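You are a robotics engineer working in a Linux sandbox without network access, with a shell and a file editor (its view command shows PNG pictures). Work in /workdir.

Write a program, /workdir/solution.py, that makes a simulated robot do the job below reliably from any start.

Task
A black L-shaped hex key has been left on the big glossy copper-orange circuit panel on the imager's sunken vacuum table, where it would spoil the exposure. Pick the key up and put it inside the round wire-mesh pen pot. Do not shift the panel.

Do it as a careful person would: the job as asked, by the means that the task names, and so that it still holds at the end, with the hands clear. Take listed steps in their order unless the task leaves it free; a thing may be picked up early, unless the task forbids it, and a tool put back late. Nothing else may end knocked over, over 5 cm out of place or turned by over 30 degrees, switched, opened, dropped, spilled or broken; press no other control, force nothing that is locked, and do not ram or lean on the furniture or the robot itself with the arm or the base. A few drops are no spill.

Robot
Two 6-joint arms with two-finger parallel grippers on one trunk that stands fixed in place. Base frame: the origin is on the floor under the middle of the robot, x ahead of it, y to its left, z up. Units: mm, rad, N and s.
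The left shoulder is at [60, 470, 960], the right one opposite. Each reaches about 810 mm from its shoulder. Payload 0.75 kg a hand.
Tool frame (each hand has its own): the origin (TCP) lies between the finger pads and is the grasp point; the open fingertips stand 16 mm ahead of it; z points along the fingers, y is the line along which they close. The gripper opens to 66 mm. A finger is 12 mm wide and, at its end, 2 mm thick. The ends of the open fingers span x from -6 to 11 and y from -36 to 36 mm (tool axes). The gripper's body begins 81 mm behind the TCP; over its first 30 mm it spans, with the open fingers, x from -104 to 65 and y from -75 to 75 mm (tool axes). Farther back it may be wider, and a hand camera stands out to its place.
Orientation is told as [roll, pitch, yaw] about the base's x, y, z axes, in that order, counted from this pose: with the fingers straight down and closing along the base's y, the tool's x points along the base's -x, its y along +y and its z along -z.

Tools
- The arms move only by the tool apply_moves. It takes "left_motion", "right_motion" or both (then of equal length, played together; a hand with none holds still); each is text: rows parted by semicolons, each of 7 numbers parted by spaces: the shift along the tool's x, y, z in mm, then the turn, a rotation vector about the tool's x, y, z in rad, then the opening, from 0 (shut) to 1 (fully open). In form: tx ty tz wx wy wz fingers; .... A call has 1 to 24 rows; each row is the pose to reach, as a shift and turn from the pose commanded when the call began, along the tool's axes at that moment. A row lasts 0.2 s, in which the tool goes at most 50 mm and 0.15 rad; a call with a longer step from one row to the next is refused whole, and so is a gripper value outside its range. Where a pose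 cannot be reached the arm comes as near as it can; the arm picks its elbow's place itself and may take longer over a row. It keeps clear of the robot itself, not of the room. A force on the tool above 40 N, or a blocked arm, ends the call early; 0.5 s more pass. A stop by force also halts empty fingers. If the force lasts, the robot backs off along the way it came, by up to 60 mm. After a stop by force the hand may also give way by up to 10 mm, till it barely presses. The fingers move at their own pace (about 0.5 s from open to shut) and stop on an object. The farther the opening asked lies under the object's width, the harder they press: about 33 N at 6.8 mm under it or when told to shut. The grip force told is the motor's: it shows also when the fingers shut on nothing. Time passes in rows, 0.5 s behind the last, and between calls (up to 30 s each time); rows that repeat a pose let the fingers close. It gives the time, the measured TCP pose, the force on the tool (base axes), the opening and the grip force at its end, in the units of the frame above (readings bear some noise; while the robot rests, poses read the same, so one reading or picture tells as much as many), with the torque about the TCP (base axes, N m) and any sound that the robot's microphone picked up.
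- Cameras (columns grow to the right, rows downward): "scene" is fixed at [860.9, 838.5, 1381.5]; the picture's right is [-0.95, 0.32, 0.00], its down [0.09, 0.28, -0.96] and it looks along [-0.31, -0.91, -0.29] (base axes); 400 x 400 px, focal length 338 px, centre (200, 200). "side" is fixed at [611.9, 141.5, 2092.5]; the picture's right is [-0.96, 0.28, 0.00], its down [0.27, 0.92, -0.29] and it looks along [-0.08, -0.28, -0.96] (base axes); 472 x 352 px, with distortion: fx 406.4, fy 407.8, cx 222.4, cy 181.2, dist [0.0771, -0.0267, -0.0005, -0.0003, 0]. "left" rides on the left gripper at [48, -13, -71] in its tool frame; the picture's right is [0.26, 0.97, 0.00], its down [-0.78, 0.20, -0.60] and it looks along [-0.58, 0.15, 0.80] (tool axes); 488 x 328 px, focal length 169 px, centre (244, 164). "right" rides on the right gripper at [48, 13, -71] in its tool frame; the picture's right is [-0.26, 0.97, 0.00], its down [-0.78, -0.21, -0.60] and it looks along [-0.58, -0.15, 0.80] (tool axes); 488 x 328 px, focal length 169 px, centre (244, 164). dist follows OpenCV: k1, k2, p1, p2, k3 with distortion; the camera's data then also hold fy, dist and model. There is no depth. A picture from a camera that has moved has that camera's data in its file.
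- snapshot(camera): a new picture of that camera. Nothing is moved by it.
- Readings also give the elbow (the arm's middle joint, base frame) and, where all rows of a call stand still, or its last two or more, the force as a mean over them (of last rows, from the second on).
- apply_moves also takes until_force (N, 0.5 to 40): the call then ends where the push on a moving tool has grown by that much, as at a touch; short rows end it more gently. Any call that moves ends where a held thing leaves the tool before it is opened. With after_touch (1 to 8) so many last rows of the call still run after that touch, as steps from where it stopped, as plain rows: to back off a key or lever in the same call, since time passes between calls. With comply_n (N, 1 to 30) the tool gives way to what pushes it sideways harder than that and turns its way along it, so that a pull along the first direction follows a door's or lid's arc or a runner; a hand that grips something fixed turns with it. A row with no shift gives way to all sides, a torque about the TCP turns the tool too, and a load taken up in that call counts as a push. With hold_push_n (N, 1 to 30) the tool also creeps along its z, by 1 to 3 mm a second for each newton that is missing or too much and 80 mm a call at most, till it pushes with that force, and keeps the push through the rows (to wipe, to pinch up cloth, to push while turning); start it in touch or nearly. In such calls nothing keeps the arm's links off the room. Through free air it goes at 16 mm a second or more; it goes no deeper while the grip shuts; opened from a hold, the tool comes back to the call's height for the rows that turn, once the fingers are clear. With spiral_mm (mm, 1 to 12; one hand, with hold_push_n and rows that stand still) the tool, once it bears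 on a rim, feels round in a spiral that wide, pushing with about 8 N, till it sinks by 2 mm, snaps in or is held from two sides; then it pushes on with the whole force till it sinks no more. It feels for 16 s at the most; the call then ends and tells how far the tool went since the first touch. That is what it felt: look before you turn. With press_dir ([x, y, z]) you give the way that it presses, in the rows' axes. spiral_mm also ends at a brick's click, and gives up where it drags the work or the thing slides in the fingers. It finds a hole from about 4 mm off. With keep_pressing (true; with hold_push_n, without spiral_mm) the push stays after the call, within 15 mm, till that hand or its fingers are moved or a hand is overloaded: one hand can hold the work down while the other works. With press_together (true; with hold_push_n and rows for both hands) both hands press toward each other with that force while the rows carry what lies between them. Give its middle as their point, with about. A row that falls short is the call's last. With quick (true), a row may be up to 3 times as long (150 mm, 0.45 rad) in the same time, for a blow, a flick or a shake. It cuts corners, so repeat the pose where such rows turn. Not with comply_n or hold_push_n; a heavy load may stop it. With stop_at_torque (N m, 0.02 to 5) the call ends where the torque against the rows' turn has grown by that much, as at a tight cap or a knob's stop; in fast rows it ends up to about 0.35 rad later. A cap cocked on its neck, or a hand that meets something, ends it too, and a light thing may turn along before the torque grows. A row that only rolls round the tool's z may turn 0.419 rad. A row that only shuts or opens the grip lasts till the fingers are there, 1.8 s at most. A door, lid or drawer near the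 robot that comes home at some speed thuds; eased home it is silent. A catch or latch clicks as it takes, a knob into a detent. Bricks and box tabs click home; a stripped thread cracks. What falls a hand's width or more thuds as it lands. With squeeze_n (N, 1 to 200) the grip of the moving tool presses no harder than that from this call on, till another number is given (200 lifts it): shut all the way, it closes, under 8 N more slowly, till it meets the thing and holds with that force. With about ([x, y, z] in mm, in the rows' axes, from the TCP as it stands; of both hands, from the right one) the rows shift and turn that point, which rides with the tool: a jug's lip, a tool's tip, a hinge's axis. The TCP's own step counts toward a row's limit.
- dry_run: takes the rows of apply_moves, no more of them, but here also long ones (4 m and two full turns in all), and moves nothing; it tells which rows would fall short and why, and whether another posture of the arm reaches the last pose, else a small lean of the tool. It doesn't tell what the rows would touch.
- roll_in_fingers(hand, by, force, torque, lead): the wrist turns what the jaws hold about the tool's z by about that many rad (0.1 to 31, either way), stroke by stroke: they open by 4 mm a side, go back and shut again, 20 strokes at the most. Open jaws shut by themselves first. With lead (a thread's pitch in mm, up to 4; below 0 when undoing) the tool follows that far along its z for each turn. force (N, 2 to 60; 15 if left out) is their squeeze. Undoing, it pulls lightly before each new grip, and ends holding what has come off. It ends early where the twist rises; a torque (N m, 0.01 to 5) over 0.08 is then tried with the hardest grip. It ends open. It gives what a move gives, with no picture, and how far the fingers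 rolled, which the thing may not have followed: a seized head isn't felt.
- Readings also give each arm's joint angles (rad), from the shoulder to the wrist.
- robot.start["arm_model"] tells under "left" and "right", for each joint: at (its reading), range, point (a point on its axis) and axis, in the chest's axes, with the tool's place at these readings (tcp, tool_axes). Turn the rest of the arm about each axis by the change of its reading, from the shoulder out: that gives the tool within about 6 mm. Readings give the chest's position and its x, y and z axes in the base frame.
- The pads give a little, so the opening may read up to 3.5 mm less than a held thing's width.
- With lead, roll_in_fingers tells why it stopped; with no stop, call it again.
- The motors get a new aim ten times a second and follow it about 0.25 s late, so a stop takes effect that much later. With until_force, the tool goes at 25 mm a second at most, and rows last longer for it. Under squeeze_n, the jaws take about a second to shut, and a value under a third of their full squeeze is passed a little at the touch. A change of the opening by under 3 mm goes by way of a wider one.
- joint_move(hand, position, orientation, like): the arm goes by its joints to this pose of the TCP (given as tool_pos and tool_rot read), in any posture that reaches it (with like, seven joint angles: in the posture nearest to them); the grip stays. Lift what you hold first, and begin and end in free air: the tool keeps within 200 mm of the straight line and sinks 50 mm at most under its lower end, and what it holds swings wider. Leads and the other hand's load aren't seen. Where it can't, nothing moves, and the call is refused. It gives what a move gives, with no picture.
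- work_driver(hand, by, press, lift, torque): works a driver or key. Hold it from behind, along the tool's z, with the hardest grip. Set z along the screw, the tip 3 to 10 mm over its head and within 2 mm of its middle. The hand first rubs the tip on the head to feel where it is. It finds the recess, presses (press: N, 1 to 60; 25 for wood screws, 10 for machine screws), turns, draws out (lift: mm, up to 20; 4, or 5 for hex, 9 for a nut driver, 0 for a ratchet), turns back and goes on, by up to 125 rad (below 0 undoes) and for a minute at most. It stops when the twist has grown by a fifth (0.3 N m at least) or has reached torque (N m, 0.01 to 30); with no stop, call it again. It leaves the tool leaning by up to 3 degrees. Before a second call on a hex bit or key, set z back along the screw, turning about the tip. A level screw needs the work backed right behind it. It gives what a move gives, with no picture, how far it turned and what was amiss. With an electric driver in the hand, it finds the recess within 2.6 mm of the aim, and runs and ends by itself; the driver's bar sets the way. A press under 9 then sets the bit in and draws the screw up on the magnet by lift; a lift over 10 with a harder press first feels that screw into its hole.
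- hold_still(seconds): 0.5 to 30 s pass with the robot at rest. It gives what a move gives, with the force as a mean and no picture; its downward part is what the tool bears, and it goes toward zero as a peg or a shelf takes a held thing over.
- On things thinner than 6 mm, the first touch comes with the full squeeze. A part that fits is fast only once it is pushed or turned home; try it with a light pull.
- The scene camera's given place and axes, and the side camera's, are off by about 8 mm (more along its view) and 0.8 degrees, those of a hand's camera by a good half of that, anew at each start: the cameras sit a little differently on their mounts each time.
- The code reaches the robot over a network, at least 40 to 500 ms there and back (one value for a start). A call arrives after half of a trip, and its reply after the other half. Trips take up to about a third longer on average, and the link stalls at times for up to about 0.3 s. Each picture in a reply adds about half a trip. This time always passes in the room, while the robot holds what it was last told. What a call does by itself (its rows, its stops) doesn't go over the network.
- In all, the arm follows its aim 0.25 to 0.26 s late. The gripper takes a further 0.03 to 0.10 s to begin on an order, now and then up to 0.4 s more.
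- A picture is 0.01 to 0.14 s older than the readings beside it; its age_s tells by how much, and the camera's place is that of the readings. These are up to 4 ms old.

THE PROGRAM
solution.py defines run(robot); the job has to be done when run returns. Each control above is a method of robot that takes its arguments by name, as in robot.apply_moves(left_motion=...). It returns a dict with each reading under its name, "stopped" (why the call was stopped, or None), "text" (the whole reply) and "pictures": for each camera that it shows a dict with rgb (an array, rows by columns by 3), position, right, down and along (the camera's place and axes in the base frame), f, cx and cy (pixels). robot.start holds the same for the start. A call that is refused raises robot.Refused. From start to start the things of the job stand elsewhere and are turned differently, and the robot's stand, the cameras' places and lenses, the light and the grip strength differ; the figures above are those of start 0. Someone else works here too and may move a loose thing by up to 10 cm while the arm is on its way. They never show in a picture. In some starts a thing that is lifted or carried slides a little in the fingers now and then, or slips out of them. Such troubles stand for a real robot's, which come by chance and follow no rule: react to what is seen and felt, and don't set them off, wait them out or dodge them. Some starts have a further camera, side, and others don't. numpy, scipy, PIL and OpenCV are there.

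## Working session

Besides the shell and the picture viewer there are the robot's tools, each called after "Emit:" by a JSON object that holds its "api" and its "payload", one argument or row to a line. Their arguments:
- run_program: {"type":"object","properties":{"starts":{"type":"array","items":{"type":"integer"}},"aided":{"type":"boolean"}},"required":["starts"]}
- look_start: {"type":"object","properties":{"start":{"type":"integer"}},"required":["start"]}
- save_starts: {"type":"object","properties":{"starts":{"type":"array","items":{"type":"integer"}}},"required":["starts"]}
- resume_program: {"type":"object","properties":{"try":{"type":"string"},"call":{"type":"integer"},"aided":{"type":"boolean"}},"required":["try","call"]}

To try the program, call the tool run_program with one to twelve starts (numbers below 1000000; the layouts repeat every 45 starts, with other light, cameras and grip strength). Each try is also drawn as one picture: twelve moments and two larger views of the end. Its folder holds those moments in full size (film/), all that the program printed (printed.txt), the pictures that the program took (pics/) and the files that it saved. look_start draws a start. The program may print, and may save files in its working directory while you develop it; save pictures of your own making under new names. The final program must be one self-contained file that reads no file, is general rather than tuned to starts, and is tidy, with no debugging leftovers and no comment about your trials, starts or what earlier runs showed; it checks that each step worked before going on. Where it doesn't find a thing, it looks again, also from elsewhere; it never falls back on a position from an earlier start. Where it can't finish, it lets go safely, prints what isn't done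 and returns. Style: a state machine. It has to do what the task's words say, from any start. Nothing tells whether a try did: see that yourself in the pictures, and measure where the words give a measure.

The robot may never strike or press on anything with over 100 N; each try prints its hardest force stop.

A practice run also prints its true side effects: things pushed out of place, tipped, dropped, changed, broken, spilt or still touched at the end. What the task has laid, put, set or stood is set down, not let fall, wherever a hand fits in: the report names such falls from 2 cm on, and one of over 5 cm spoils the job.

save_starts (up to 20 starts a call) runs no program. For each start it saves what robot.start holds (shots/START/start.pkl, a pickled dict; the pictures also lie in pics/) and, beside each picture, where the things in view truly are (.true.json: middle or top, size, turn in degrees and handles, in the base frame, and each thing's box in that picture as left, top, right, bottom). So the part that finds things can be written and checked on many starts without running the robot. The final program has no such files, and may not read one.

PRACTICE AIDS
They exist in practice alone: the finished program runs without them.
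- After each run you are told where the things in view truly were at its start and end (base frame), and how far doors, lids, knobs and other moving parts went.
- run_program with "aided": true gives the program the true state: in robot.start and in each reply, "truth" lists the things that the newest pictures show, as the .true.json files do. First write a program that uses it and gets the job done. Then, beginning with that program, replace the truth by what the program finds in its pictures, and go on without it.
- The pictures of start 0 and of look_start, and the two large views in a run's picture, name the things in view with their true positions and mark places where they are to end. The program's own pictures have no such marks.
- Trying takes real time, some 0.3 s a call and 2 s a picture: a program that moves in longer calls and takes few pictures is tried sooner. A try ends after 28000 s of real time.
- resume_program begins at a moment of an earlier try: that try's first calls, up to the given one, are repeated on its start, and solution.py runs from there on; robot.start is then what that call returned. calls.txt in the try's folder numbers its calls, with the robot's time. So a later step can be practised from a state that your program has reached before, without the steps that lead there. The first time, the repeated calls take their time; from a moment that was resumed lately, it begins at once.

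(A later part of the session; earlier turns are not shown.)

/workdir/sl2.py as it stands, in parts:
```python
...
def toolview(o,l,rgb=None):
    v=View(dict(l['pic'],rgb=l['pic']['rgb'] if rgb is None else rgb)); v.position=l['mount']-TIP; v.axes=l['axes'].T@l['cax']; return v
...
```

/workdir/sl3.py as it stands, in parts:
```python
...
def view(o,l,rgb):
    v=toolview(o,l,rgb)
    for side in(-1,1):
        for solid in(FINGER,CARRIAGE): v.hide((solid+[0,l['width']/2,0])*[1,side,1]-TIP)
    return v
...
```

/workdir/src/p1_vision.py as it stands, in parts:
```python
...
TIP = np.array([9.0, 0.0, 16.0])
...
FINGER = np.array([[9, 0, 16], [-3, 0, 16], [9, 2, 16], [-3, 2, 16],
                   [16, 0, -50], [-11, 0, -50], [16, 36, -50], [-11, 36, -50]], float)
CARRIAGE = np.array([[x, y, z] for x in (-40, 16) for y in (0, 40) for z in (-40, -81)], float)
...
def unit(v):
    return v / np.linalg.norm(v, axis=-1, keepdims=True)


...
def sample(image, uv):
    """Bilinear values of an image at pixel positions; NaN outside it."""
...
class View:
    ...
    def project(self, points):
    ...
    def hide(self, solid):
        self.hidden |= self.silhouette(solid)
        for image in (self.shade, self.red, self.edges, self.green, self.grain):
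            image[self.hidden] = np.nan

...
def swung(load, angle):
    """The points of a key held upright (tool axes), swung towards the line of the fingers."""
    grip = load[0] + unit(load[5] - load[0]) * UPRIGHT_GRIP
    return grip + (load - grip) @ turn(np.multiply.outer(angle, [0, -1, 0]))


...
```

```bash
cd /workdir && cat src/p3_plan.py; cat vw.py say.py calls.py sl.py sl2.py sl4.py
```

```text
# ---------------------------------------------------------------------------- planning

GRASP_WIDTH, SNUG_WIDTH, RELEASE_WIDTH = 34.0, 8.5, 12.0
UPRIGHT_LEAN = np.radians(45)       # of the hand that will turn the key upright
CARRY_Z = COUNTER_Z + 35
VIEW_Z = COUNTER_Z + POT_HEIGHT + 50
SAFE_Z = COUNTER_Z + POT_HEIGHT + 90
MIN_EASE = 0.1
# Where to pinch (on the long leg or not, how far from the bend), and how awkward that is.
LIFTING_GRIPS = {(True, 32): 0.0, (False, 22): 0.0, (True, 17): 0.7, (True, 55): 0.7, (True, 80): 1.2}


def fingers(width):
    """Points along the fingers' edges, from the fingertips, in tool axes."""
    edges = np.linspace(FINGER[:4], FINGER[4:], 23).reshape(-1, 3) + [0, width / 2, 0]
    return np.vstack([edges, edges * [1, -1, 1]]) - TIP


OPEN_FINGERS = fingers(GRASP_WIDTH)[::9]
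HAND = np.vstack([BODY - TIP, OPEN_FINGERS])


class Counter:
    """The pale counter top: a strip in front of the sunken bed, and a wide part left of it."""
    CELL = 5.0

    def __init__(self, views):
        """Sets the edges so that they enclose what the views show as pale, and little else."""
        self.ground = ground_grid(WORKSPACE, self.CELL, COUNTER_Z)
        votes, seen = np.zeros((2,) + self.ground.shape[:2])
        for view in views:
            green = sample(view.green, view.project(self.ground))
            ray = view.position - self.ground
            shown = np.isfinite(green) & (unit(ray)[..., 2] > 0.4)
            if shown.sum() > 50:
                weight = shown / np.linalg.norm(ray, axis=-1)
                pale = green > 0.8 * max(np.percentile(green[shown], 90), 190)
                votes += weight * (pale - 0.5)
                seen += weight
        within = (votes / seen.clip(1e-9))[::-1].cumsum(0)[::-1].cumsum(1)
        darkest = np.minimum.accumulate(np.minimum.accumulate(within[::-1], 0)[::-1], 1)
        narrowest = int(70 / self.CELL)
        worth = within[:-narrowest, narrowest:] - darkest[narrowest:, :-narrowest]
        i, j = np.unravel_index(worth.argmax(), worth.shape)
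        beds = within[i + narrowest:, :j + 1]
        k, m = np.unravel_index(beds.argmin(), beds.shape)
        half = np.array([-0.5, 0.5]) * self.CELL
        self.corner = self.ground[i, j + narrowest, :2] + half          # front left
        self.bed_corner = self.ground[i + narrowest + k, m, :2] + half

    def from_brink(self, points):
        """How far points lie inside the station's outer edges."""
        return ((points[..., :2] - self.corner) * [1, -1]).min(-1)

    def from_bed(self, points):
        """How far points lie outside the bed; negative in it."""
        out = (points[..., :2] - self.bed_corner) * [-1, 1]
        return np.linalg.norm(out.clip(0), axis=-1) + out.max(-1).clip(max=0)

    def margin(self, points):
        return np.minimum(self.from_brink(points), self.from_bed(points))

    def inland(self, points):
        """The points, moved to the strip's middle line, or well onto the wide part."""
        middle = (self.corner[0] + self.bed_corner[0]) / 2 + 5
        beyond = (points[..., 1] - self.bed_corner[1]).clip(0)
        x = points[..., 0].clip(middle + np.minimum(beyond / 2, 30), middle + 2 * beyond)
        return np.stack([x, points[..., 1], points[..., 2]], -1)

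    def at_bed_frame(self, points):
        """Whether any of the points lies by the bed's frame, whose dark gaps look like a key."""
        return bool((abs(self.from_bed(points) + 20) < 25).any())

    def level(self, points):
        return np.where(self.from_bed(points) < 0, PANEL_Z, COUNTER_Z)


@dataclass
class Grasp:
    """A pinch across one leg, with the fingers leaning along that leg."""
    arm: Arm
    on_long_leg: bool
    place: float        # along the leg, from the bend
    towards: int        # 1: the fingers point at the leg's free end; -1: at the bend
    lean: float
    skew: float = 0.0   # how far the closing fingers will swing the key round
    upright: bool = False

    def leg(self, key):
        return key.long_way if self.on_long_leg else key.short_way

    def gripped(self, key):
        """The key as it lies once the fingers have closed on it."""
        swung = replace(key, yaw=key.yaw + self.skew)
        return replace(swung, bend=key.bend + (self.leg(key) - self.leg(swung)) * self.place)

    def pose(self, key):
        key = self.gripped(key)
        way = self.leg(key) * self.towards
        slope = np.tan(self.lean)
        pad_middle = (min(12 * np.cos(self.lean), 3 / slope) - 3 * slope) / 2
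        tip = key.bend + self.leg(key) * self.place - way * pad_middle - UP * KEY_RADIUS
        return tip, leaning(np.arctan2(way[1], way[0]), self.lean)

    def stations(self, key):
        """The fingertips' places on the way in, from which the camera sees the key."""
        tip, axes = self.pose(key)
        return [tip - 70 * axes[:, 2] + UP * 35, tip - 30 * axes[:, 2] + UP * 15, tip]

    def freedom(self, way, axes, pot):
        """From 1 where reach and room by the pot are ample to 0 where the hand cannot pass."""
        hand = HAND @ axes.T
        gap = pot.gap(way[..., None, :] + hand[hand[:, 2] < 175])
        return np.minimum(self.arm.ease(way, axes) / 0.35, (gap - 12) / 40).min(0)

    def comfort(self, key, pot, counter):
        """Likewise for taking the key or laying it down, which needs footing and headroom too."""
        tip, axes = self.pose(key)
        freedom = self.freedom(np.stack(self.stations(key) + [tip + UP * 60]), axes, pot)
        hand = HAND @ axes.T
        sunken = counter.level(key.middle).max() < COUNTER_Z
        low = tip[..., None, :] + (hand if sunken else hand[:len(BODY)])
        over_counter = low[..., 2] - tip[..., None, 2] - sunken * (COUNTER_Z - PANEL_Z)
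        headroom = np.maximum(over_counter, -counter.margin(low)).min(-1)
        footing = counter.margin(tip) * (-1 if sunken else 1)
        return np.min([freedom, (headroom - 8) / 12, footing / 15], axis=0).clip(-1, 1)


def upright_grasps(arm):
    return [Grasp(arm, True, UPRIGHT_GRIP, -1, UPRIGHT_LEAN + np.radians(more), skew, True)
            for skew in (0, -0.15, 0.15) for more in (0, -6, 5)]


def lifting_grasps(arms, key):
    return [Grasp(arm, on_long_leg, place, towards, lean, skew) for arm in arms
            for on_long_leg, place in LIFTING_GRIPS if on_long_leg or key.side for towards in (1, -1)
            for lean in np.radians(np.arange(19, 53, 3)) for skew in (0, -0.2, 0.2, -0.4, 0.4)]


def relay_places(key, taker, pot, counter):
    """For each turn of the key, the safe places on the counter, with their comfort.

    With a taker, only those from which that arm can turn the key upright.
    """
    spots = counter.ground[::2, ::2].reshape(-1, 3) + UP * KEY_RADIUS
    spots = spots[(counter.margin(spots) > 10) & (np.linalg.norm(spots - pot.base, axis=1) < 500)]
    for swing in np.radians(np.arange(-180, 180, 10)):
        laid = Key(spots, key.yaw + swing, key.side)
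        points = laid.points()
        comfort = np.min([(counter.from_brink(points).min(-1) - 5) / 45,
                          counter.from_bed(points).min(-1) / 22, (pot.gap(points) - 25) / 60], axis=0)
        for slack in (-0.08, 0.08):
            live = comfort > 0
            if taker and live.any():
                askew = Key(spots[live], laid.yaw + slack, key.side)
                comfort[live] = np.minimum(comfort[live],
                                           upright_grasps(taker)[0].comfort(askew, pot, counter))
        if (comfort > 0).any():
            yield replace(laid, bend=spots[comfort > 0]), comfort[comfort > 0]


def plan_relay(grasps, key, taker, pot, counter):
    """The best of these grasps and the key as it is to be laid on the counter, or None."""
    def awkwardness(grasp):
        return LIFTING_GRIPS[grasp.on_long_leg, grasp.place] + 0.4 * grasp.lean + 2 * abs(grasp.skew)

    places = list(relay_places(key, taker, pot, counter))
    best, best_worth = None, 0.0
    for grasp in sorted(grasps, key=awkwardness):
        needed = best_worth * np.exp(awkwardness(grasp))
        at_start = grasp.comfort(key, pot, counter) if needed < 1 else 0.0
        if at_start <= needed:
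            continue
        held, hold = grasp.gripped(key), replace(grasp, skew=0.0)
        for laid, comfort in places:
            swing, shifts = laid.yaw - held.yaw, (laid.bend - held.bend) * [1, 1, 0]
            merit = comfort * np.exp(-awkwardness(grasp) - 0.05 * abs(swing)
                                     - np.linalg.norm(shifts, axis=1) / 2000)
            worth = merit * at_start
            for to_go in (0.0, 0.33, 0.67):
                live = worth > best_worth
                if not live.any():
                    break
                carried = Key((laid.bend - to_go * shifts)[live], laid.yaw - to_go * swing, key.side)
                tips, axes = hold.pose(carried)
                there = (hold.freedom(tips[None] + UP * 35, axes, pot) if to_go
                         else hold.comfort(carried, pot, counter))
                worth[live] = np.minimum(worth[live], merit[live] * there)
            if worth.max() > best_worth:
                best, best_worth = (grasp, replace(laid, bend=laid.bend[worth.argmax()])), worth.max()
    return best


def stand_offset(axes, load):
    """The fingertips' offset from the pot's base with the key standing on its floor,
    and the room that then remains to the wall."""
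    key, hand = load @ axes.T, fingers(RELEASE_WIDTH) @ axes.T
    height = POT_FLOOR + KEY_RADIUS - key[:, 2].min()
    inside = hand[hand[:, 2] + height < POT_HEIGHT + 2]
    rounded = (key[:, None] + KEY_RADIUS * heading(np.arange(8) * np.pi / 4)).reshape(-1, 3)
    (x, y), radius = cv2.minEnclosingCircle(np.vstack([rounded, inside])[:, :2].astype(np.float32))
    return np.array([-x, -y, height]), POT_RADIUS - 1.5 - radius


def over_mouth(axes, load, pot, height):
    """The fingertips' place with the key's short leg centred at this height over the rim."""
    foot = load[[0, -1]] @ axes.T
    return pot.mouth + UP * (height + KEY_RADIUS - foot[:, 2].min()) - foot.mean(0) * [1, 1, 0]


def sighting_place(arm, axes, load, pot):
    """A place short of the pot from which the camera sees it past the fingertips."""
    sight = axes @ (TIP - arm.mount)
    near_edge = pot.base - POT_RADIUS * unit(axes[:, 0] * [1, 1, 0])
    return near_edge + sight * (over_mouth(axes, load, pot, 40) - near_edge)[2] / sight[2]


def low_way(arm, load, tip, axes, pot, counter):
    """Tool poses that take the held key to a pose, low and clear of the counter's edges,
    so that it would neither fall far nor off the counter."""
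    tcps, reads = (np.array(part) for part in zip(*arm.path(tip, axes, 15)))
    rows = np.arange(len(tcps))
    points = (tcps + reads @ TIP)[:, None] + np.vstack([HAND, load]) @ (arm.tilt @ reads).transpose(0, 2, 1)
    middles = points[:, len(HAND):].mean(1)
    leeway = 10 * np.minimum(rows + 1, rows[::-1])[:, None]
    aside = gaussian_filter1d(counter.inland(middles) - middles, 2, 0).clip(-leeway, leeway)
    by_pot = np.linalg.norm((points + aside[:, None] - pot.base)[..., :2], axis=-1) < POT_RADIUS + 40
    heights = tcps[:, 2] + (np.where(by_pot, pot.mouth[2] + 48, COUNTER_Z + 40) - points[..., 2]).max(1)
    heights[-1] = tcps[-1, 2]
    heights = (heights - 12 * abs(rows[:, None] - rows)).max(1).clip(arm.aim_tcp[2])
    lift = [(np.r_[arm.aim_tcp[:2], z], arm.aim_axes) for z in np.arange(arm.aim_tcp[2], heights[0], 12)]
    return lift[1:] + list(zip(np.c_[(tcps + aside)[:, :2], heights], reads))


def carrying_way(arm, load, tip, axes, pot, counter):
    """A low way to a pose by the pot. Where there is room, the key turns upright before it rises."""
    def bearing(point):
        return np.arctan2(*(point - arm.shoulder)[1::-1])

    for share in np.linspace(0.8, 0.0, 5):
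        middle = counter.inland(arm.aim + share * (tip - arm.aim))
        for swing in np.array([1.0, 0.5, 1.5, 0.0]) * (bearing(middle) - bearing(tip)):
            upright = turn(UP * swing) @ axes
            key = load @ upright.T
            place = np.r_[(middle - key.mean(0))[:2], COUNTER_Z + 40 - key[:, 2].min()]
            if arm.ease(place, upright) < MIN_EASE or pot.gap(place + HAND @ upright.T) < 45:
                continue
            turning, turned = low_way(arm, load, place, upright, pot, counter), copy(arm)
            turned.aim_tcp, turned.aim_axes = turning[-1]
            way = turning + low_way(turned, load, tip, axes, pot, counter)
            if (all((tcp + read @ TIP)[2] < place[2] + 15 for tcp, read in turning)
                    and all(arm.ease(tcp + read @ TIP, arm.tilt @ read) > -0.1 for tcp, read in way)):
                return way
    return low_way(arm, load, tip, axes, pot, counter)


def plan_insertion(arm, load, pot, counter):
    """The hand's axes over the pot and inside it, or None.

    Where the pot is far, the hand comes in flatter and rights itself on the way down.
    """
    best, best_worth = None, -25.0
    wrist_now = arm.joints(arm.aim_tcp, arm.aim_axes)[5]
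    x, _, z = load[0] - load[5]
    leans, rolls = np.arctan2(-x, z) + np.radians(np.arange(-25, 12, 4)), np.radians(np.arange(-18, 19, 6))
    shapes = [(lean, roll) + stand_offset(turn([roll, 0, 0]) @ leaning(0, -lean), load)
              for lean in leans for roll in rolls]
    for lean, roll, offset, room in sorted(shapes, key=lambda shape: -shape[3]):
        for azimuth in np.radians(np.arange(0, 360, 10)):
            spin = turn(UP * azimuth)
            tip, inside = pot.base + spin @ offset, spin @ turn([roll, 0, 0]) @ leaning(0, -lean)
            for flatter in (0.0, 0.15, 0.3, 0.45):
                worth = min(room, 12) - 12 * flatter
                if worth <= best_worth or arm.ease(tip, inside) < MIN_EASE:
                    break
                above = inside @ turn([0, flatter, 0])
                way = np.array([over_mouth(above, load, pot, 45), sighting_place(arm, above, load, pot)])
                ease = min(arm.ease(way, above).min(), arm.ease(tip + UP * 20, inside))
                twist = abs(arm.joints(tip - inside @ TIP, inside)[5] - wrist_now)
                worth -= (50 * max(0.3 - ease, 0) + 0.7 * np.nan_to_num(twist)
                          + 0.04 * (80 - counter.margin(way[1]).clip(-40, 80)))
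                if ease > 0 and worth > best_worth:
                    best, best_worth = (above, inside), worth
    return best


def viewing_pose(arm, point, swing, steep):
    """A pose above the pot's height from which the fingers leave the point in view, or None."""
    away = point - arm.shoulder
    leans = np.radians([25, 32, 39, 46, 53, 60, 18, 11, 4])
    for lean in np.sort(leans) if steep else leans:
        axes = leaning(np.arctan2(away[1], away[0]) + swing, lean)
        sight, camera = axes @ unit(np.array([-0.2, 0, 1])), axes @ (arm.mount - TIP)
        distance = max(240, (point[2] - camera[2] - VIEW_Z) / sight[2])
        tip = point - distance * sight - camera
        if arm.ease(tip, axes) > 0.2:
            return tip, axes
    return None


def way_up(arm, tip, axes, height):
    """Places from the tip up to a height, drawn inward where the arm would not reach them."""
    inward = np.arange(0, 200, 5)[:, None] * unit((arm.shoulder - tip) * [1, 1, 0])
    count = int(np.ceil((height - tip[2]) / 70))
    lines = [np.r_[tip[:2], z] + inward for z in np.linspace(tip[2], height, max(count, 0) + 1)[1:]]
    places = [line[np.argmax(arm.ease(line, axes) > MIN_EASE)] for line in lines]
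    upright = sum(np.allclose(place[:2], tip[:2]) for place in places)
    return places[max(upright - 1, 0):]


def likeliest_places(sightings):
    """The places of things seen in several views, those with the most support first."""
    places = np.array([thing.middle for thing in sightings]).reshape(-1, 3)
    scores = np.array([max(thing.score, 0.0) for thing in sightings])
    near = np.linalg.norm((places[:, None] - places)[..., :2], axis=-1) < 50
    while scores.any():
        group = near[(near @ scores ** 2 * (scores > 0)).argmax()] & (scores > 0)
        yield np.average(places[group], 0, scores[group] ** 2)
        scores[group] = 0
import sys; sys.path.insert(0,'src')
from p1_vision import *; from lv import *
def views(run):
    L=load(run); out=[];t=0; tr={}
    for i,(n,a,r) in enumerate(L):
        t=r.get('t',t)
        now={x['name']:x for x in r.get('truth') or []}; tr={**tr,**now}
        if n=='snapshot':
            v=View(r['pictures'][a['camera']]); e=dict(v=v,cam=a['camera'],t=t,truth=tr,now=now,marks=[],pic=r['pictures'][a['camera']],run=run); out.append(e)
        if n=='note' and a[0] in('view','sview'):
            if a[0]=='sview': e=[o for o in out if o['pic']['rgb'] is a[8]['rgb']][0]
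            v=e['v']; e.update(tip=a[4],width=a[5],mount=a[6],tilt=a[7],kind=a[0],holding=len(a)>9 and a[9])
            v.position=a[6] if a[6] is not None else np.array([48,13 if a[1]=='right' else -13,-70.]); s=1 if a[1]=='left' else -1
            c0=L[0][2]; R=Rotation.from_euler('xyz',c0[a[1]+'_tool_rot']).as_matrix()@np.diag([-1.,1,-1]); v.axes=R.T@View(c0['pictures'][a[1]]).axes
            for side in(-1,1):
                for solid in(FINGER,CARRIAGE): v.hide((solid+[0,max(a[5],0)/2,0])*[1,side,1])
            v.position,v.axes=a[2],a[3]
        if n=='note' and a[0] in('key','pot'): e['marks'].append(a)
    return out
def draw(e,S=1,marks=None):
    v=e['v'];im=cv2.resize(v.rgb.astype('uint8'),None,fx=S,fy=S,interpolation=cv2.INTER_CUBIC)
    def line(X,c):
        uv=(v.project(X)+.5)*S-.5; uv=uv[np.isfinite(uv).all(1)]
        if len(uv): cv2.polylines(im,[(uv*8).clip(-1e6,1e6).astype(np.int32)],False,c,1,cv2.LINE_AA,3)
    for a in (e['marks'] if marks is None else marks):
        if a[0]=='key':
            k=Key(a[1],a[2],a[3]); line([k.bend+k.long_way*KEY_LONG,k.bend,k.bend+k.short_way*KEY_SHORT],(0,255,255))
        else:
            for h in(2,POT_HEIGHT): line(a[1]+UP*h+POT_RADIUS*heading(np.linspace(0,6.3,50)),(0,160,255))
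    return im
if __name__=='__main__':
    V=[];rows=328
    for spec in sys.argv[1:]:
        if spec.isdigit(): rows=int(spec); continue
        run,t0,t1=spec.split(':'); V+=[e for e in views(run) if float(t0)<=e['t']<=float(t1) and e['cam'] in HANDS]
    sheet([draw(e)[:rows] for e in V],4,labels=['%s %s %.0f'%(e['run'][9:],e['cam'],e['t']) for e in V],scale=.85)
import sys,re; from lv import load
L=load(sys.argv[1]); pat=sys.argv[2] if len(sys.argv)>2 else '.'; t=0
for n,a,r in L:
    t=r.get('t',t)
    if r.get('stopped'): print(t,'STOPPED',r['stopped'])
    if n=='note' and a[0]=='say' and re.search(pat,a[1]): print('%.0f'%t,re.sub(r"'name': 'large hex key', |'size': \[96.0, 38.0, 6.0\], |, 'box.*",'',a[1]))
import sys,numpy as np; from lv import load
np.set_printoptions(precision=1,suppress=True,linewidth=200)
L=load(sys.argv[1]); t0,t1=map(float,sys.argv[2:4]); t=0
for n,a,r in L:
    t=r.get('t',t)
    if not t0<=t<=t1: continue
    if n=='apply_moves':
        h=[k for k in a if k.endswith('motion')][0][:-7]; rows=a[h+'_motion'].split(';'); k=[x for x in r.get('truth') or [] if 'hex' in x['name']]
        print('%.1f'%t,h[0],len(rows),np.array(rows[-1].split(),float)[:3],'tcp',np.array(r[h+'_tool_pos']),'w',r[h+'_width'],'ff',r[h+'_finger_force'],'F',r[h+'_contact_force'],r['stopped'] or '',r.get('sound') or '',k and (k[0]['centre'],k[0]['yaw'],k[0]['tilt']))
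        if r['stopped'] and len(sys.argv)>4: print(r['text'])
    if n=='note' and a[0]=='say': print('   ',a[1][:150])
import sys,glob,os; from vw import *
import pickle
out=[]
for d in sorted(glob.glob('runs/0[012]*')):
    run=os.path.basename(d)
    if not os.path.exists(d+'/log.pkl') or run<'005': continue
    try: L=load(run)
    except Exception as e: continue
    state=None; load_=None; t=0; tr=None; pic=None; cur=None
    for n,a,r in L:
        t=r.get('t',t)
        for x in r.get('truth') or []:
            if 'hex' in x['name']: tr=x
        if n=='snapshot': pic=r['pictures'][a['camera']]; rd=r
        if n=='note' and a[0]=='say' and a[1].startswith('STATE'):
            state=a[1].split()[1]
            if state=='carry_to_pot': cur=dict(run=run,looks=[],start=L[0][2]); out.append(cur)
        if n=='note' and a[0]=='load' and cur is not None: cur['load']=a[1]
        if n=='note' and a[0]=='view' and len(a)>9 and a[9] and state in('sight_pot','stand_in_pot') and cur is not None:
            cur['looks'].append(dict(t=t,pic=pic,arm=a[1],pos=a[2],cax=a[3],tip=a[4],width=a[5],mount=a[6],axes=a[8],truth=tr,state=state))
out=[o for o in out if o['looks'] and 'load' in o]
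for o in out:
    s=[]
    for l in o['looks']:
        way=l['axes']@unit(o['load'][5]-o['load'][0]); z=l['axes'][:,2]
        exp=np.degrees(np.arccos(np.clip(-(way@unit(-z*[1,1,0]))*1,-1,1)))
        s.append('%d/%d'%(l['truth']['tilt'],exp))
    print(o['run'],' '.join(s))
    o['start']={'pictures':{k:{kk:vv for kk,vv in v.items()} for k,v in o['start']['pictures'].items() if k in HANDS},**{k:v for k,v in o['start'].items() if 'tool' in k}}
pickle.dump(out,open('holds.pkl','wb'))
import sys,pickle; from vw import *
H=pickle.load(open('holds.pkl','rb'))
def toolview(o,l,rgb=None):
    v=View(dict(l['pic'],rgb=l['pic']['rgb'] if rgb is None else rgb)); v.position=l['mount']-TIP; v.axes=l['axes'].T@l['cax']; return v
if __name__=='__main__':
  ims=[];lab=[]
  for i in map(int,sys.argv[1:]):
    o=H[i]; ls=o['looks']
    for k,rgb in enumerate([ls[0]['pic']['rgb'],ls[1]['pic']['rgb'],np.maximum(ls[0]['pic']['rgb'],ls[1]['pic']['rgb']),ls[1]['pic']['rgb']]):
        v=toolview(o,ls[0],rgb); c=v.project(np.zeros(3)).round().astype(int); S=3
        im=cv2.resize(rgb,None,fx=S,fy=S,interpolation=cv2.INTER_CUBIC)
        if k==3:
          g=o['load'][0]+unit(o['load'][5]-o['load'][0])*(KEY_LONG-15)
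          for a in (0,.25,.5,.75):
            P=g+(o['load'][[5,0,7]]-g)@turn([0,a,0]).T
            uv=(v.project(P)+.5)*S-.5; cv2.polylines(im,[(uv*8).astype(np.int32)],False,(0,255,255),1,cv2.LINE_AA,3)
        ims.append(im[(c[1]-45)*S:(c[1]+40)*S,(c[0]-60)*S:(c[0]+60)*S]); lab.append(o['run'])
  sheet(ims,4,labels=lab)
from sl2 import *
for i,o in enumerate(H):
    ls=o['looks']; v=toolview(o,ls[0]); w=toolview(o,ls[1])
    for side in(-1,1):
        for solid in(FINGER,CARRIAGE): v.hide((solid+[0,ls[0]['width']/2,0])*[1,side,1]-TIP)
    v.green=np.maximum(v.green,w.green); print(round(swing_in_fingers(v,o['load']),2),end=' ')
print(swung(o['load'],.5)[0],o['load'][0])
```

```bash
cd /workdir && python3 say.py 025_start53 'swing|STATE|insertion|search_pot' | head -40 | cut -c1-200; python3 vw.py 025_start53:100:200
```

```text
0 STATE survey
14 STATE find_pot
14 search_pot 0.7s wide [772. 271. 892.] s0.40|[803. 332. 906.] s0.38|[509. 551. 899.] s0.31
14 search_pot 0.8s wide [532. 130. 898.] s0.49|[468.  39. 900.] s0.31|[ 348. -156.  898.] s0.06
14 search_pot 0.7s wide [549. 140. 900.] s0.78|[797.  62. 894.] s0.23|[755.  49. 892.] s0.14
14 search_pot 0.7s wide [546. 140. 897.] s0.69|[545. 497. 901.] s0.16|[473. 518. 898.] s0.05
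14 search_pot 0.6s wide [ 624. -443.  897.] s0.11|[603. -51. 901.] s-0.09|[ 433. -219.  901.] s-0.11
14 search_pot 0.6s wide [538.  43. 909.] s0.14|[526. -43. 903.] s0.09|[545. 137. 910.] s-0.09
25 search_pot 0.3s near [563. 134. 886.] s0.63|[671.  94. 890.] s0.00
25 STATE find_key
52 STATE choose_grasp
52 STATE approach
66 STATE pinch
95 STATE lay_down
116 STATE choose_grasp
116 STATE approach
128 STATE choose_grasp
128 STATE approach
139 STATE pinch
157 STATE carry_to_pot
157 insertion 0.2s ('leans', [41, 41], 'room', 11.1)
168 STATE sight_pot
168 insertion 0.1s ('leans', [41, 41], 'room', 11.1)
169 search_pot 0.3s near [548. 138. 911.] s0.68|[639.  73. 897.] s0.06|[462.  59. 909.] s-0.03
169 STATE sight_load
172 swing 1.35 TRUE [543.0, 133.0, 1077.0] yaw 53.0 tilt 85
172 STATE sight_pot
172 insertion 0.4s ('leans', [39, 39], 'room', 14.5)
181 search_pot 0.2s near [452.  82. 896.] s0.36|[545. 152. 896.] s0.21
181 STATE sight_pot
181 insertion 0.4s ('leans', [39, 39], 'room', 14.5)
186 search_pot 0.2s near [442.  77. 902.] s-0.06
186 STATE find_pot
193 search_pot 0.3s near [540. 139. 904.] s0.76|[453.  63. 897.] s0.26
193 STATE sight_pot
193 insertion 0.3s ('leans', [39, 39], 'room', 14.4)
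200 search_pot 0.2s near [460.  61. 896.] s0.18|[536. 160. 897.] s-0.02
200 STATE find_pot
206 search_pot 0.4s near [558. 135. 891.] s0.60|[644.  62. 893.] s-0.01|[461.  64. 897.] s-0.03
206 STATE sight_potException ignored on flushing sys.stdout:
BrokenPipeError: [Errno 32] Broken pipe
```

```bash
cd /workdir && sed -i "s/state in('sight_pot','stand_in_pot')/state in('sight_pot','sight_load','stand_in_pot')/; s/if n=='note' and a\[0\]=='load' and cur is not None: cur\['load'\]=a\[1\]/if n=='note' and a[0]=='load' and cur is not None: cur.setdefault('load',a[1])/" sl.py && timeout 500 python3 sl.py | cat -n | tail -32; timeout 200 python3 sl4.py
```

```text
    21	012_start18 79/81 79/80 79/80
    22	012_start19 82/85 80/84 81/85
    23	012_start20 96/91 99/93 90/85
    24	013_start21 72/73 71/75 71/76
    25	013_start22 80/84 80/83 79/83
    26	013_start24 79/83 79/83 80/83
    27	013_start25 80/79 82/82 82/81
    28	013_start26 86/83 83/80 84/81
    29	013_start27 76/80 81/82 81/81
    30	013_start28 72/75 69/76 69/76
    31	013_start29 76/74 76/74 78/73
    32	020_start1 74/73 75/73 75/74
    33	020_start15 87/85 87/85 87/85
    34	020_start17 72/76 72/76 71/76
    35	020_start20 90/91 92/93 84/84
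    36	020_start23 117/89 111/86 114/88 111/87 111/87 113/87
    37	020_start25 78/80 78/82 78/82
    38	020_start26 87/82 84/80 85/80
    39	022_start6 82/82 85/82 84/81 81/81 84/82 84/81 82/81 84/83 84/81 82/78 84/78 83/77 81/75 84/74 84/74 82/74 84/74 84/74 77/76 78/76 77/76 76/77 78/76 77/76 77/78 78/76 77/76 76/84 85/81 87/81 85/81 83/81 86/175
    40	024_start6 83/81 85/82 84/81
    41	025_start46 77/79 76/77 76/77
    42	025_start47 81/82 82/83 82/84
    43	025_start49 84/85 85/85 85/85
    44	025_start51 84/80 86/82 85/80
    45	025_start52 95/98 96/99 88/90
    46	025_start53 84/86 85/87 13/165 14/165 14/165 13/166 13/166 14/165 14/165 13/166 13/166 14/166 13/166 15/164 14/165 14/165 14/165 14/166 13/166 15/165 14/165 14/166 14/166 10/170 15/166 14/166 14/166 16/164 15/165 15/166 15/165 15/165 14/166 16/165 16/165 15/165 16/165 16/165 15/166 3/178
    47	025_start60 87/86 87/86 85/85
    48	025_start62 75/79 75/77 74/78
    49	025_start65 86/85 88/87 89/88
    50	025_start68 86/87 82/84 83/85
    51	025_start70 78/76 80/77 80/77
    52	025_start71 82/82 80/81 80/80
0.0 0.0 0.0 0.0 0.0 0.0 0.0 0.0 0.0 0.0 0.0 0.0 0.0 0.0 0.0 0.0 0.0 0.0 0.0 0.0 0.0 0.0 0.0 0.0 0.0 0.0 0.0 0.0 0.0 0.0 0.0 0.0 0.0 0.0 0.0 0.55 0.0 0.0 0.0 0.0 0.0 0.0 0.0 0.0 0.0 1.35 0.0 0.0 0.0 0.0 0.0 0.0 [-2.41665172e+01  4.49150578e-15  7.23902195e+01] [-5.72756493e+01  4.49150578e-15  5.27501659e+01]
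```

```bash
cd /workdir && python3 sl2.py 45 35 44 && ls v | head
```

```text
a.png
left_a.png
right_a.png
scene_a.png
scene_b.png
side_a.png
side_b.png
```

View /workdir/v/a.png

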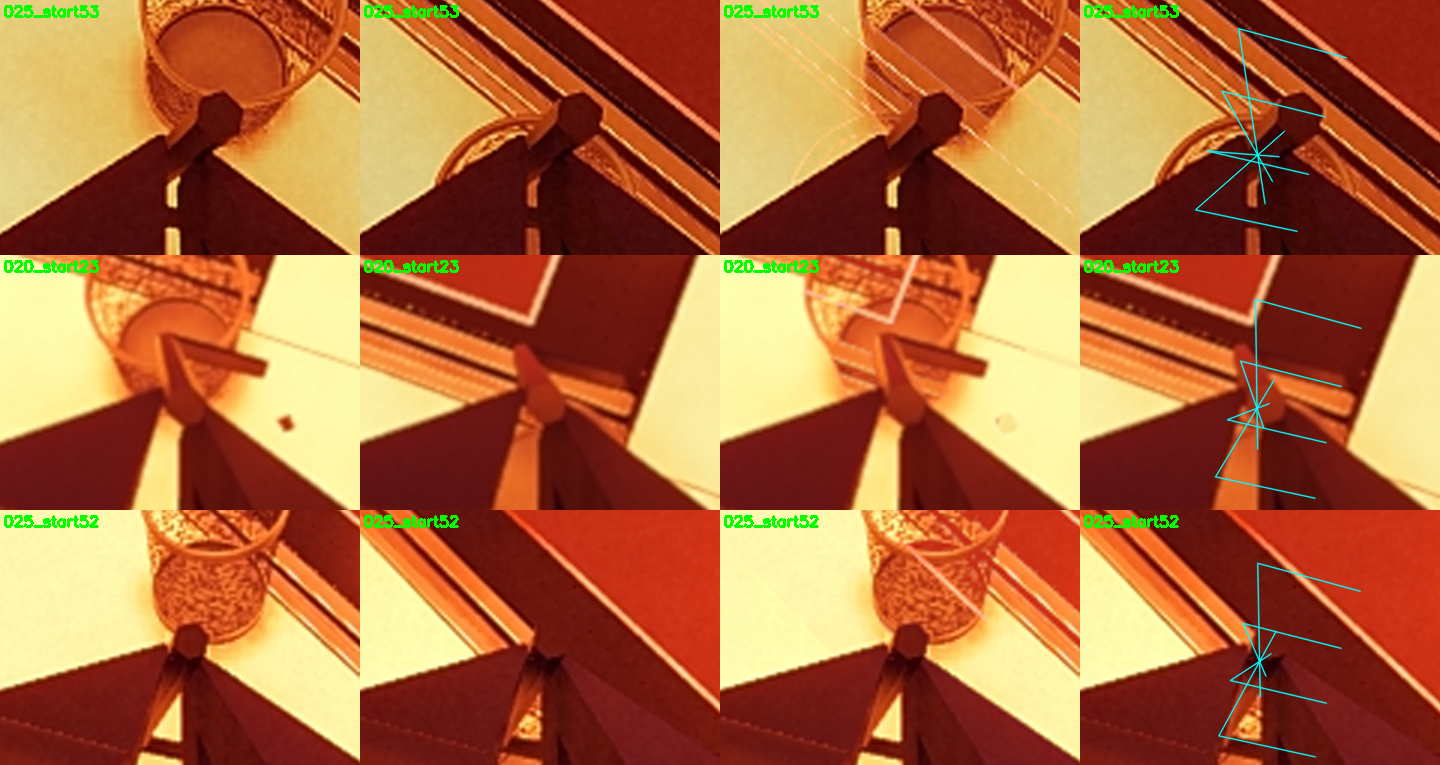

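```bash
cd /workdir && cat > sl5.py <<'E'
from sl2 import *
def con(view, load):
    def green(points): return sample(view.green, view.project(points))
    angles = np.arange(0.15, 1.6, 0.015)
    bends, ends = (np.stack([swung(load, angles)[:, i] + [0, y, 0] for y in (-3, 0, 3)]) for i in (0, 7))
    leg, out = np.linspace(bends, ends, 11)[:10], unit(np.cross([0, 1, 0], bends - view.position))
    around = np.fmin.reduce([green(leg[-3:] + 7 * out).mean(0), green(leg[-3:] - 8 * out).mean(0), green(ends + 5 * unit(ends - bends) + 1.5 * out)])
    within = green(leg + out)
    contrast = (around.clip(0, 140) + 20) / (np.fmax.reduce(within) + 20)
    contrast = np.nan_to_num(contrast * np.isfinite(within[-2:]).all(0)).max(0)
    return angles,contrast
for i,o in enumerate(H):
    ls=o['looks']; v=toolview(o,ls[0]); w=toolview(o,ls[1])
    for side in(-1,1):
        for solid in(FINGER,CARRIAGE): v.hide((solid+[0,ls[0]['width']/2,0])*[1,side,1]-TIP)
    v.green=np.maximum(v.green,w.green); a,c=con(v,o['load'])
    print('%d:%.2f/%.2f'%(i,c[a<.9].max(),c[a>=.9].max()),end=' ')
E
python3 sl5.py; python3 say.py 025_start46 'refit|grasp|STATE' | cut -c1-170 | head -40;  python3 say.py 025_start70 'refit|grasp|STATE' | cut -c1-170 | head -50
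```

```text
0:0.93/0.60 1:1.11/0.67 2:1.14/0.62 3:0.81/0.55 4:1.22/0.56 5:0.78/0.74 6:0.69/0.65 7:0.66/0.67 8:1.15/1.09 9:0.58/0.60 10:0.93/0.97 11:1.07/1.09 12:0.59/0.58 13:0.64/0.96 14:0.58/0.58 15:0.75/1.11 16:0.77/0.76 17:0.68/0.65 18:0.71/0.70 19:0.58/0.58 20:0.66/0.50 21:0.61/0.89 22:0.60/0.61 23:0.76/0.68 24:0.64/0.98 25:0.80/0.58 26:0.67/0.93 27:0.76/0.70 28:0.69/0.69 29:0.64/0.63 30:0.69/0.62 31:0.79/0.70 32:0.69/0.68 33:0.62/0.58 34:0.65/0.66 35:2.00/0.60 36:0.68/0.71 37:0.70/0.69 38:0.59/0.61 39:0.62/0.63 40:0.78/0.71 41:0.79/0.67 42:0.66/0.66 43:0.69/0.65 44:1.08/0.86 45:0.86/1.37 46:0.73/0.74 47:0.63/0.59 48:0.73/0.85 49:0.93/0.92 50:0.60/0.58 51:0.69/0.64 0 STATE survey
15 STATE find_pot
28 STATE find_key
54 STATE choose_grasp
54 grasp right S22 1 28 0 False comfort 1.0
54 STATE approach
64 refit [ 565. -181.  874.] 86 -1 s0.58 TRUE [582.0, -130.0, 877.0] yaw -90.0 tilt 0
67 refit [ 567. -183.  875.] 90 -1 s0.63 TRUE [582.0, -130.0, 877.0] yaw -90.0 tilt 0
70 refit [ 567. -181.  868.] 89 +0 s0.56 TRUE [582.0, -130.0, 877.0] yaw -90.0 tilt 0
70 STATE choose_grasp
70 grasp right L32 1 40 0 False comfort 1.0
70 STATE approach
84 refit [ 566. -177.  877.] 88 +0 s0.70 TRUE [582.0, -130.0, 877.0] yaw -90.0 tilt 0
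87 refit [ 567. -179.  881.] 89 -1 s0.73 TRUE [582.0, -130.0, 877.0] yaw -90.0 tilt 0
87 STATE choose_grasp
87 grasp right S22 1 28 0 False comfort 1.0
87 STATE approach
101 refit [ 564. -182.  878.] 90 -1 s0.67 TRUE [582.0, -130.0, 877.0] yaw -90.0 tilt 0
105 refit [ 566. -183.  876.] 90 -1 s0.58 TRUE [582.0, -130.0, 877.0] yaw -90.0 tilt 0
108 refit [ 566. -182.  876.] 90 -1 s0.58 TRUE [582.0, -130.0, 877.0] yaw -90.0 tilt 0
108 STATE pinch
124 refit [ 563. -182.  876.] 92 -1 s0.45 TRUE [582.0, -130.0, 877.0] yaw -90.0 tilt 0
139 STATE lay_down
165 refit [ 312. -183.  901.] 80 -1 s0.88 TRUE [332.0, -131.0, 903.0] yaw -100.0 tilt 0
165 STATE choose_grasp
165 grasp left L77 -1 45 0 True comfort 1.0
165 STATE approach
178 refit [ 306. -175.  903.] 79 -1 s0.92 TRUE [332.0, -131.0, 903.0] yaw -100.0 tilt 0
182 refit [ 307. -176.  903.] 79 -1 s0.85 TRUE [332.0, -131.0, 903.0] yaw -100.0 tilt 0
183 refit [ 307. -176.  903.] 79 -1 s0.85 TRUE [332.0, -131.0, 903.0] yaw -100.0 tilt 0
183 STATE pinch
197 refit [ 306. -183.  901.] 79 -1 s0.47 TRUE [332.0, -131.0, 903.0] yaw -100.0 tilt 0
203 STATE carry_to_pot
210 STATE sight_pot
212 STATE sight_load
215 STATE stand_in_pot
239 STATE check
0 STATE survey
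12 STATE find_pot
23 STATE find_key
54 STATE choose_grasp
54 grasp right S22 1 31 0 False comfort 0.98
54 STATE approach
63 refit [ 589. -179.  878.] 90 -1 s0.73 TRUE [602.0, -130.0, 878.0] yaw -90.0 tilt 0
66 refit [ 589. -176.  871.] 90 +0 s0.61 TRUE [602.0, -130.0, 878.0] yaw -90.0 tilt 0
66 STATE choose_grasp
66 grasp right L32 1 49 0 False comfort 0.75
66 STATE approach
79 refit [ 581. -177.  874.] 90 -1 s0.84 TRUE [602.0, -130.0, 878.0] yaw -90.0 tilt 0
79 STATE choose_grasp
79 grasp right S22 1 31 0 False comfort 1.0
79 STATE approach
91 refit [ 588. -178.  878.] 90 -1 s0.66 TRUE [602.0, -130.0, 878.0] yaw -90.0 tilt 0
93 refit [ 588. -177.  878.] 90 -1 s0.57 TRUE [602.0, -130.0, 878.0] yaw -90.0 tilt 0
94 refit [ 590. -175.  870.] 90 +0 s0.59 TRUE [602.0, -130.0, 878.0] yaw -90.0 tilt 0
94 STATE choose_grasp
94 grasp right L32 1 49 0 False comfort 0.74
94 STATE approach
107 refit [ 581. -175.  872.] 89 +0 s0.78 TRUE [602.0, -130.0, 878.0] yaw -90.0 tilt 0
109 refit [ 581. -175.  872.] 89 -1 s0.80 TRUE [602.0, -130.0, 878.0] yaw -90.0 tilt 0
109 STATE choose_grasp
109 grasp right S22 1 31 0 False comfort 1.0
109 STATE approach
122 refit [ 589. -179.  877.] 90 -1 s0.65 TRUE [602.0, -130.0, 878.0] yaw -90.0 tilt 0
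125 refit [ 587. -177.  874.] 90 -1 s0.63 TRUE [602.0, -130.0, 878.0] yaw -90.0 tilt 0
126 refit [ 586. -177.  874.] 89 -1 s0.59 TRUE [602.0, -130.0, 878.0] yaw -90.0 tilt 0
126 STATE pinch
137 refit [ 583. -175.  879.] 91 -1 s0.46 TRUE [602.0, -130.0, 878.0] yaw -90.0 tilt 0
149 STATE lay_down
167 refit [ 414. -163.  903.] 91 -1 s0.66 TRUE [422.0, -114.0, 903.0] yaw -91.0 tilt 0
167 STATE choose_grasp
167 grasp left L77 -1 45 0 True comfort 1.0
167 STATE approach
178 refit [ 412. -160.  907.] 89 -1 s0.93 TRUE [422.0, -114.0, 903.0] yaw -91.0 tilt 0
181 refit [ 412. -159.  907.] 89 -1 s0.89 TRUE [422.0, -114.0, 903.0] yaw -91.0 tilt 0
182 refit [ 412. -160.  907.] 89 -1 s0.88 TRUE [422.0, -114.0, 903.0] yaw -91.0 tilt 0
182 STATE pinch
193 refit [ 415. -162.  907.] 89 -1 s0.65 TRUE [422.0, -114.0, 903.0] yaw -91.0 tilt 0
197 STATE carry_to_pot
199.6 STOPPED stopped in row 9 (left hand): the held thing left the tool; the commanded pose is now the measured one
200 STATE recover
201 STATE find_key
210 STATE choose_grasp
210 grasp left L77 -1 39 -0.15 True comfort 0.21
210 STATE approach
223 refit [405. -89. 906.] 96 -1 s0.93 TRUE [412.0, -40.0, 903.0] yaw -83.0 tilt 0
225 refit [407. -90. 907.] 96 -1 s0.75 TRUE [412.0, -40.0, 903.0] yaw -83.0 tilt 0
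```

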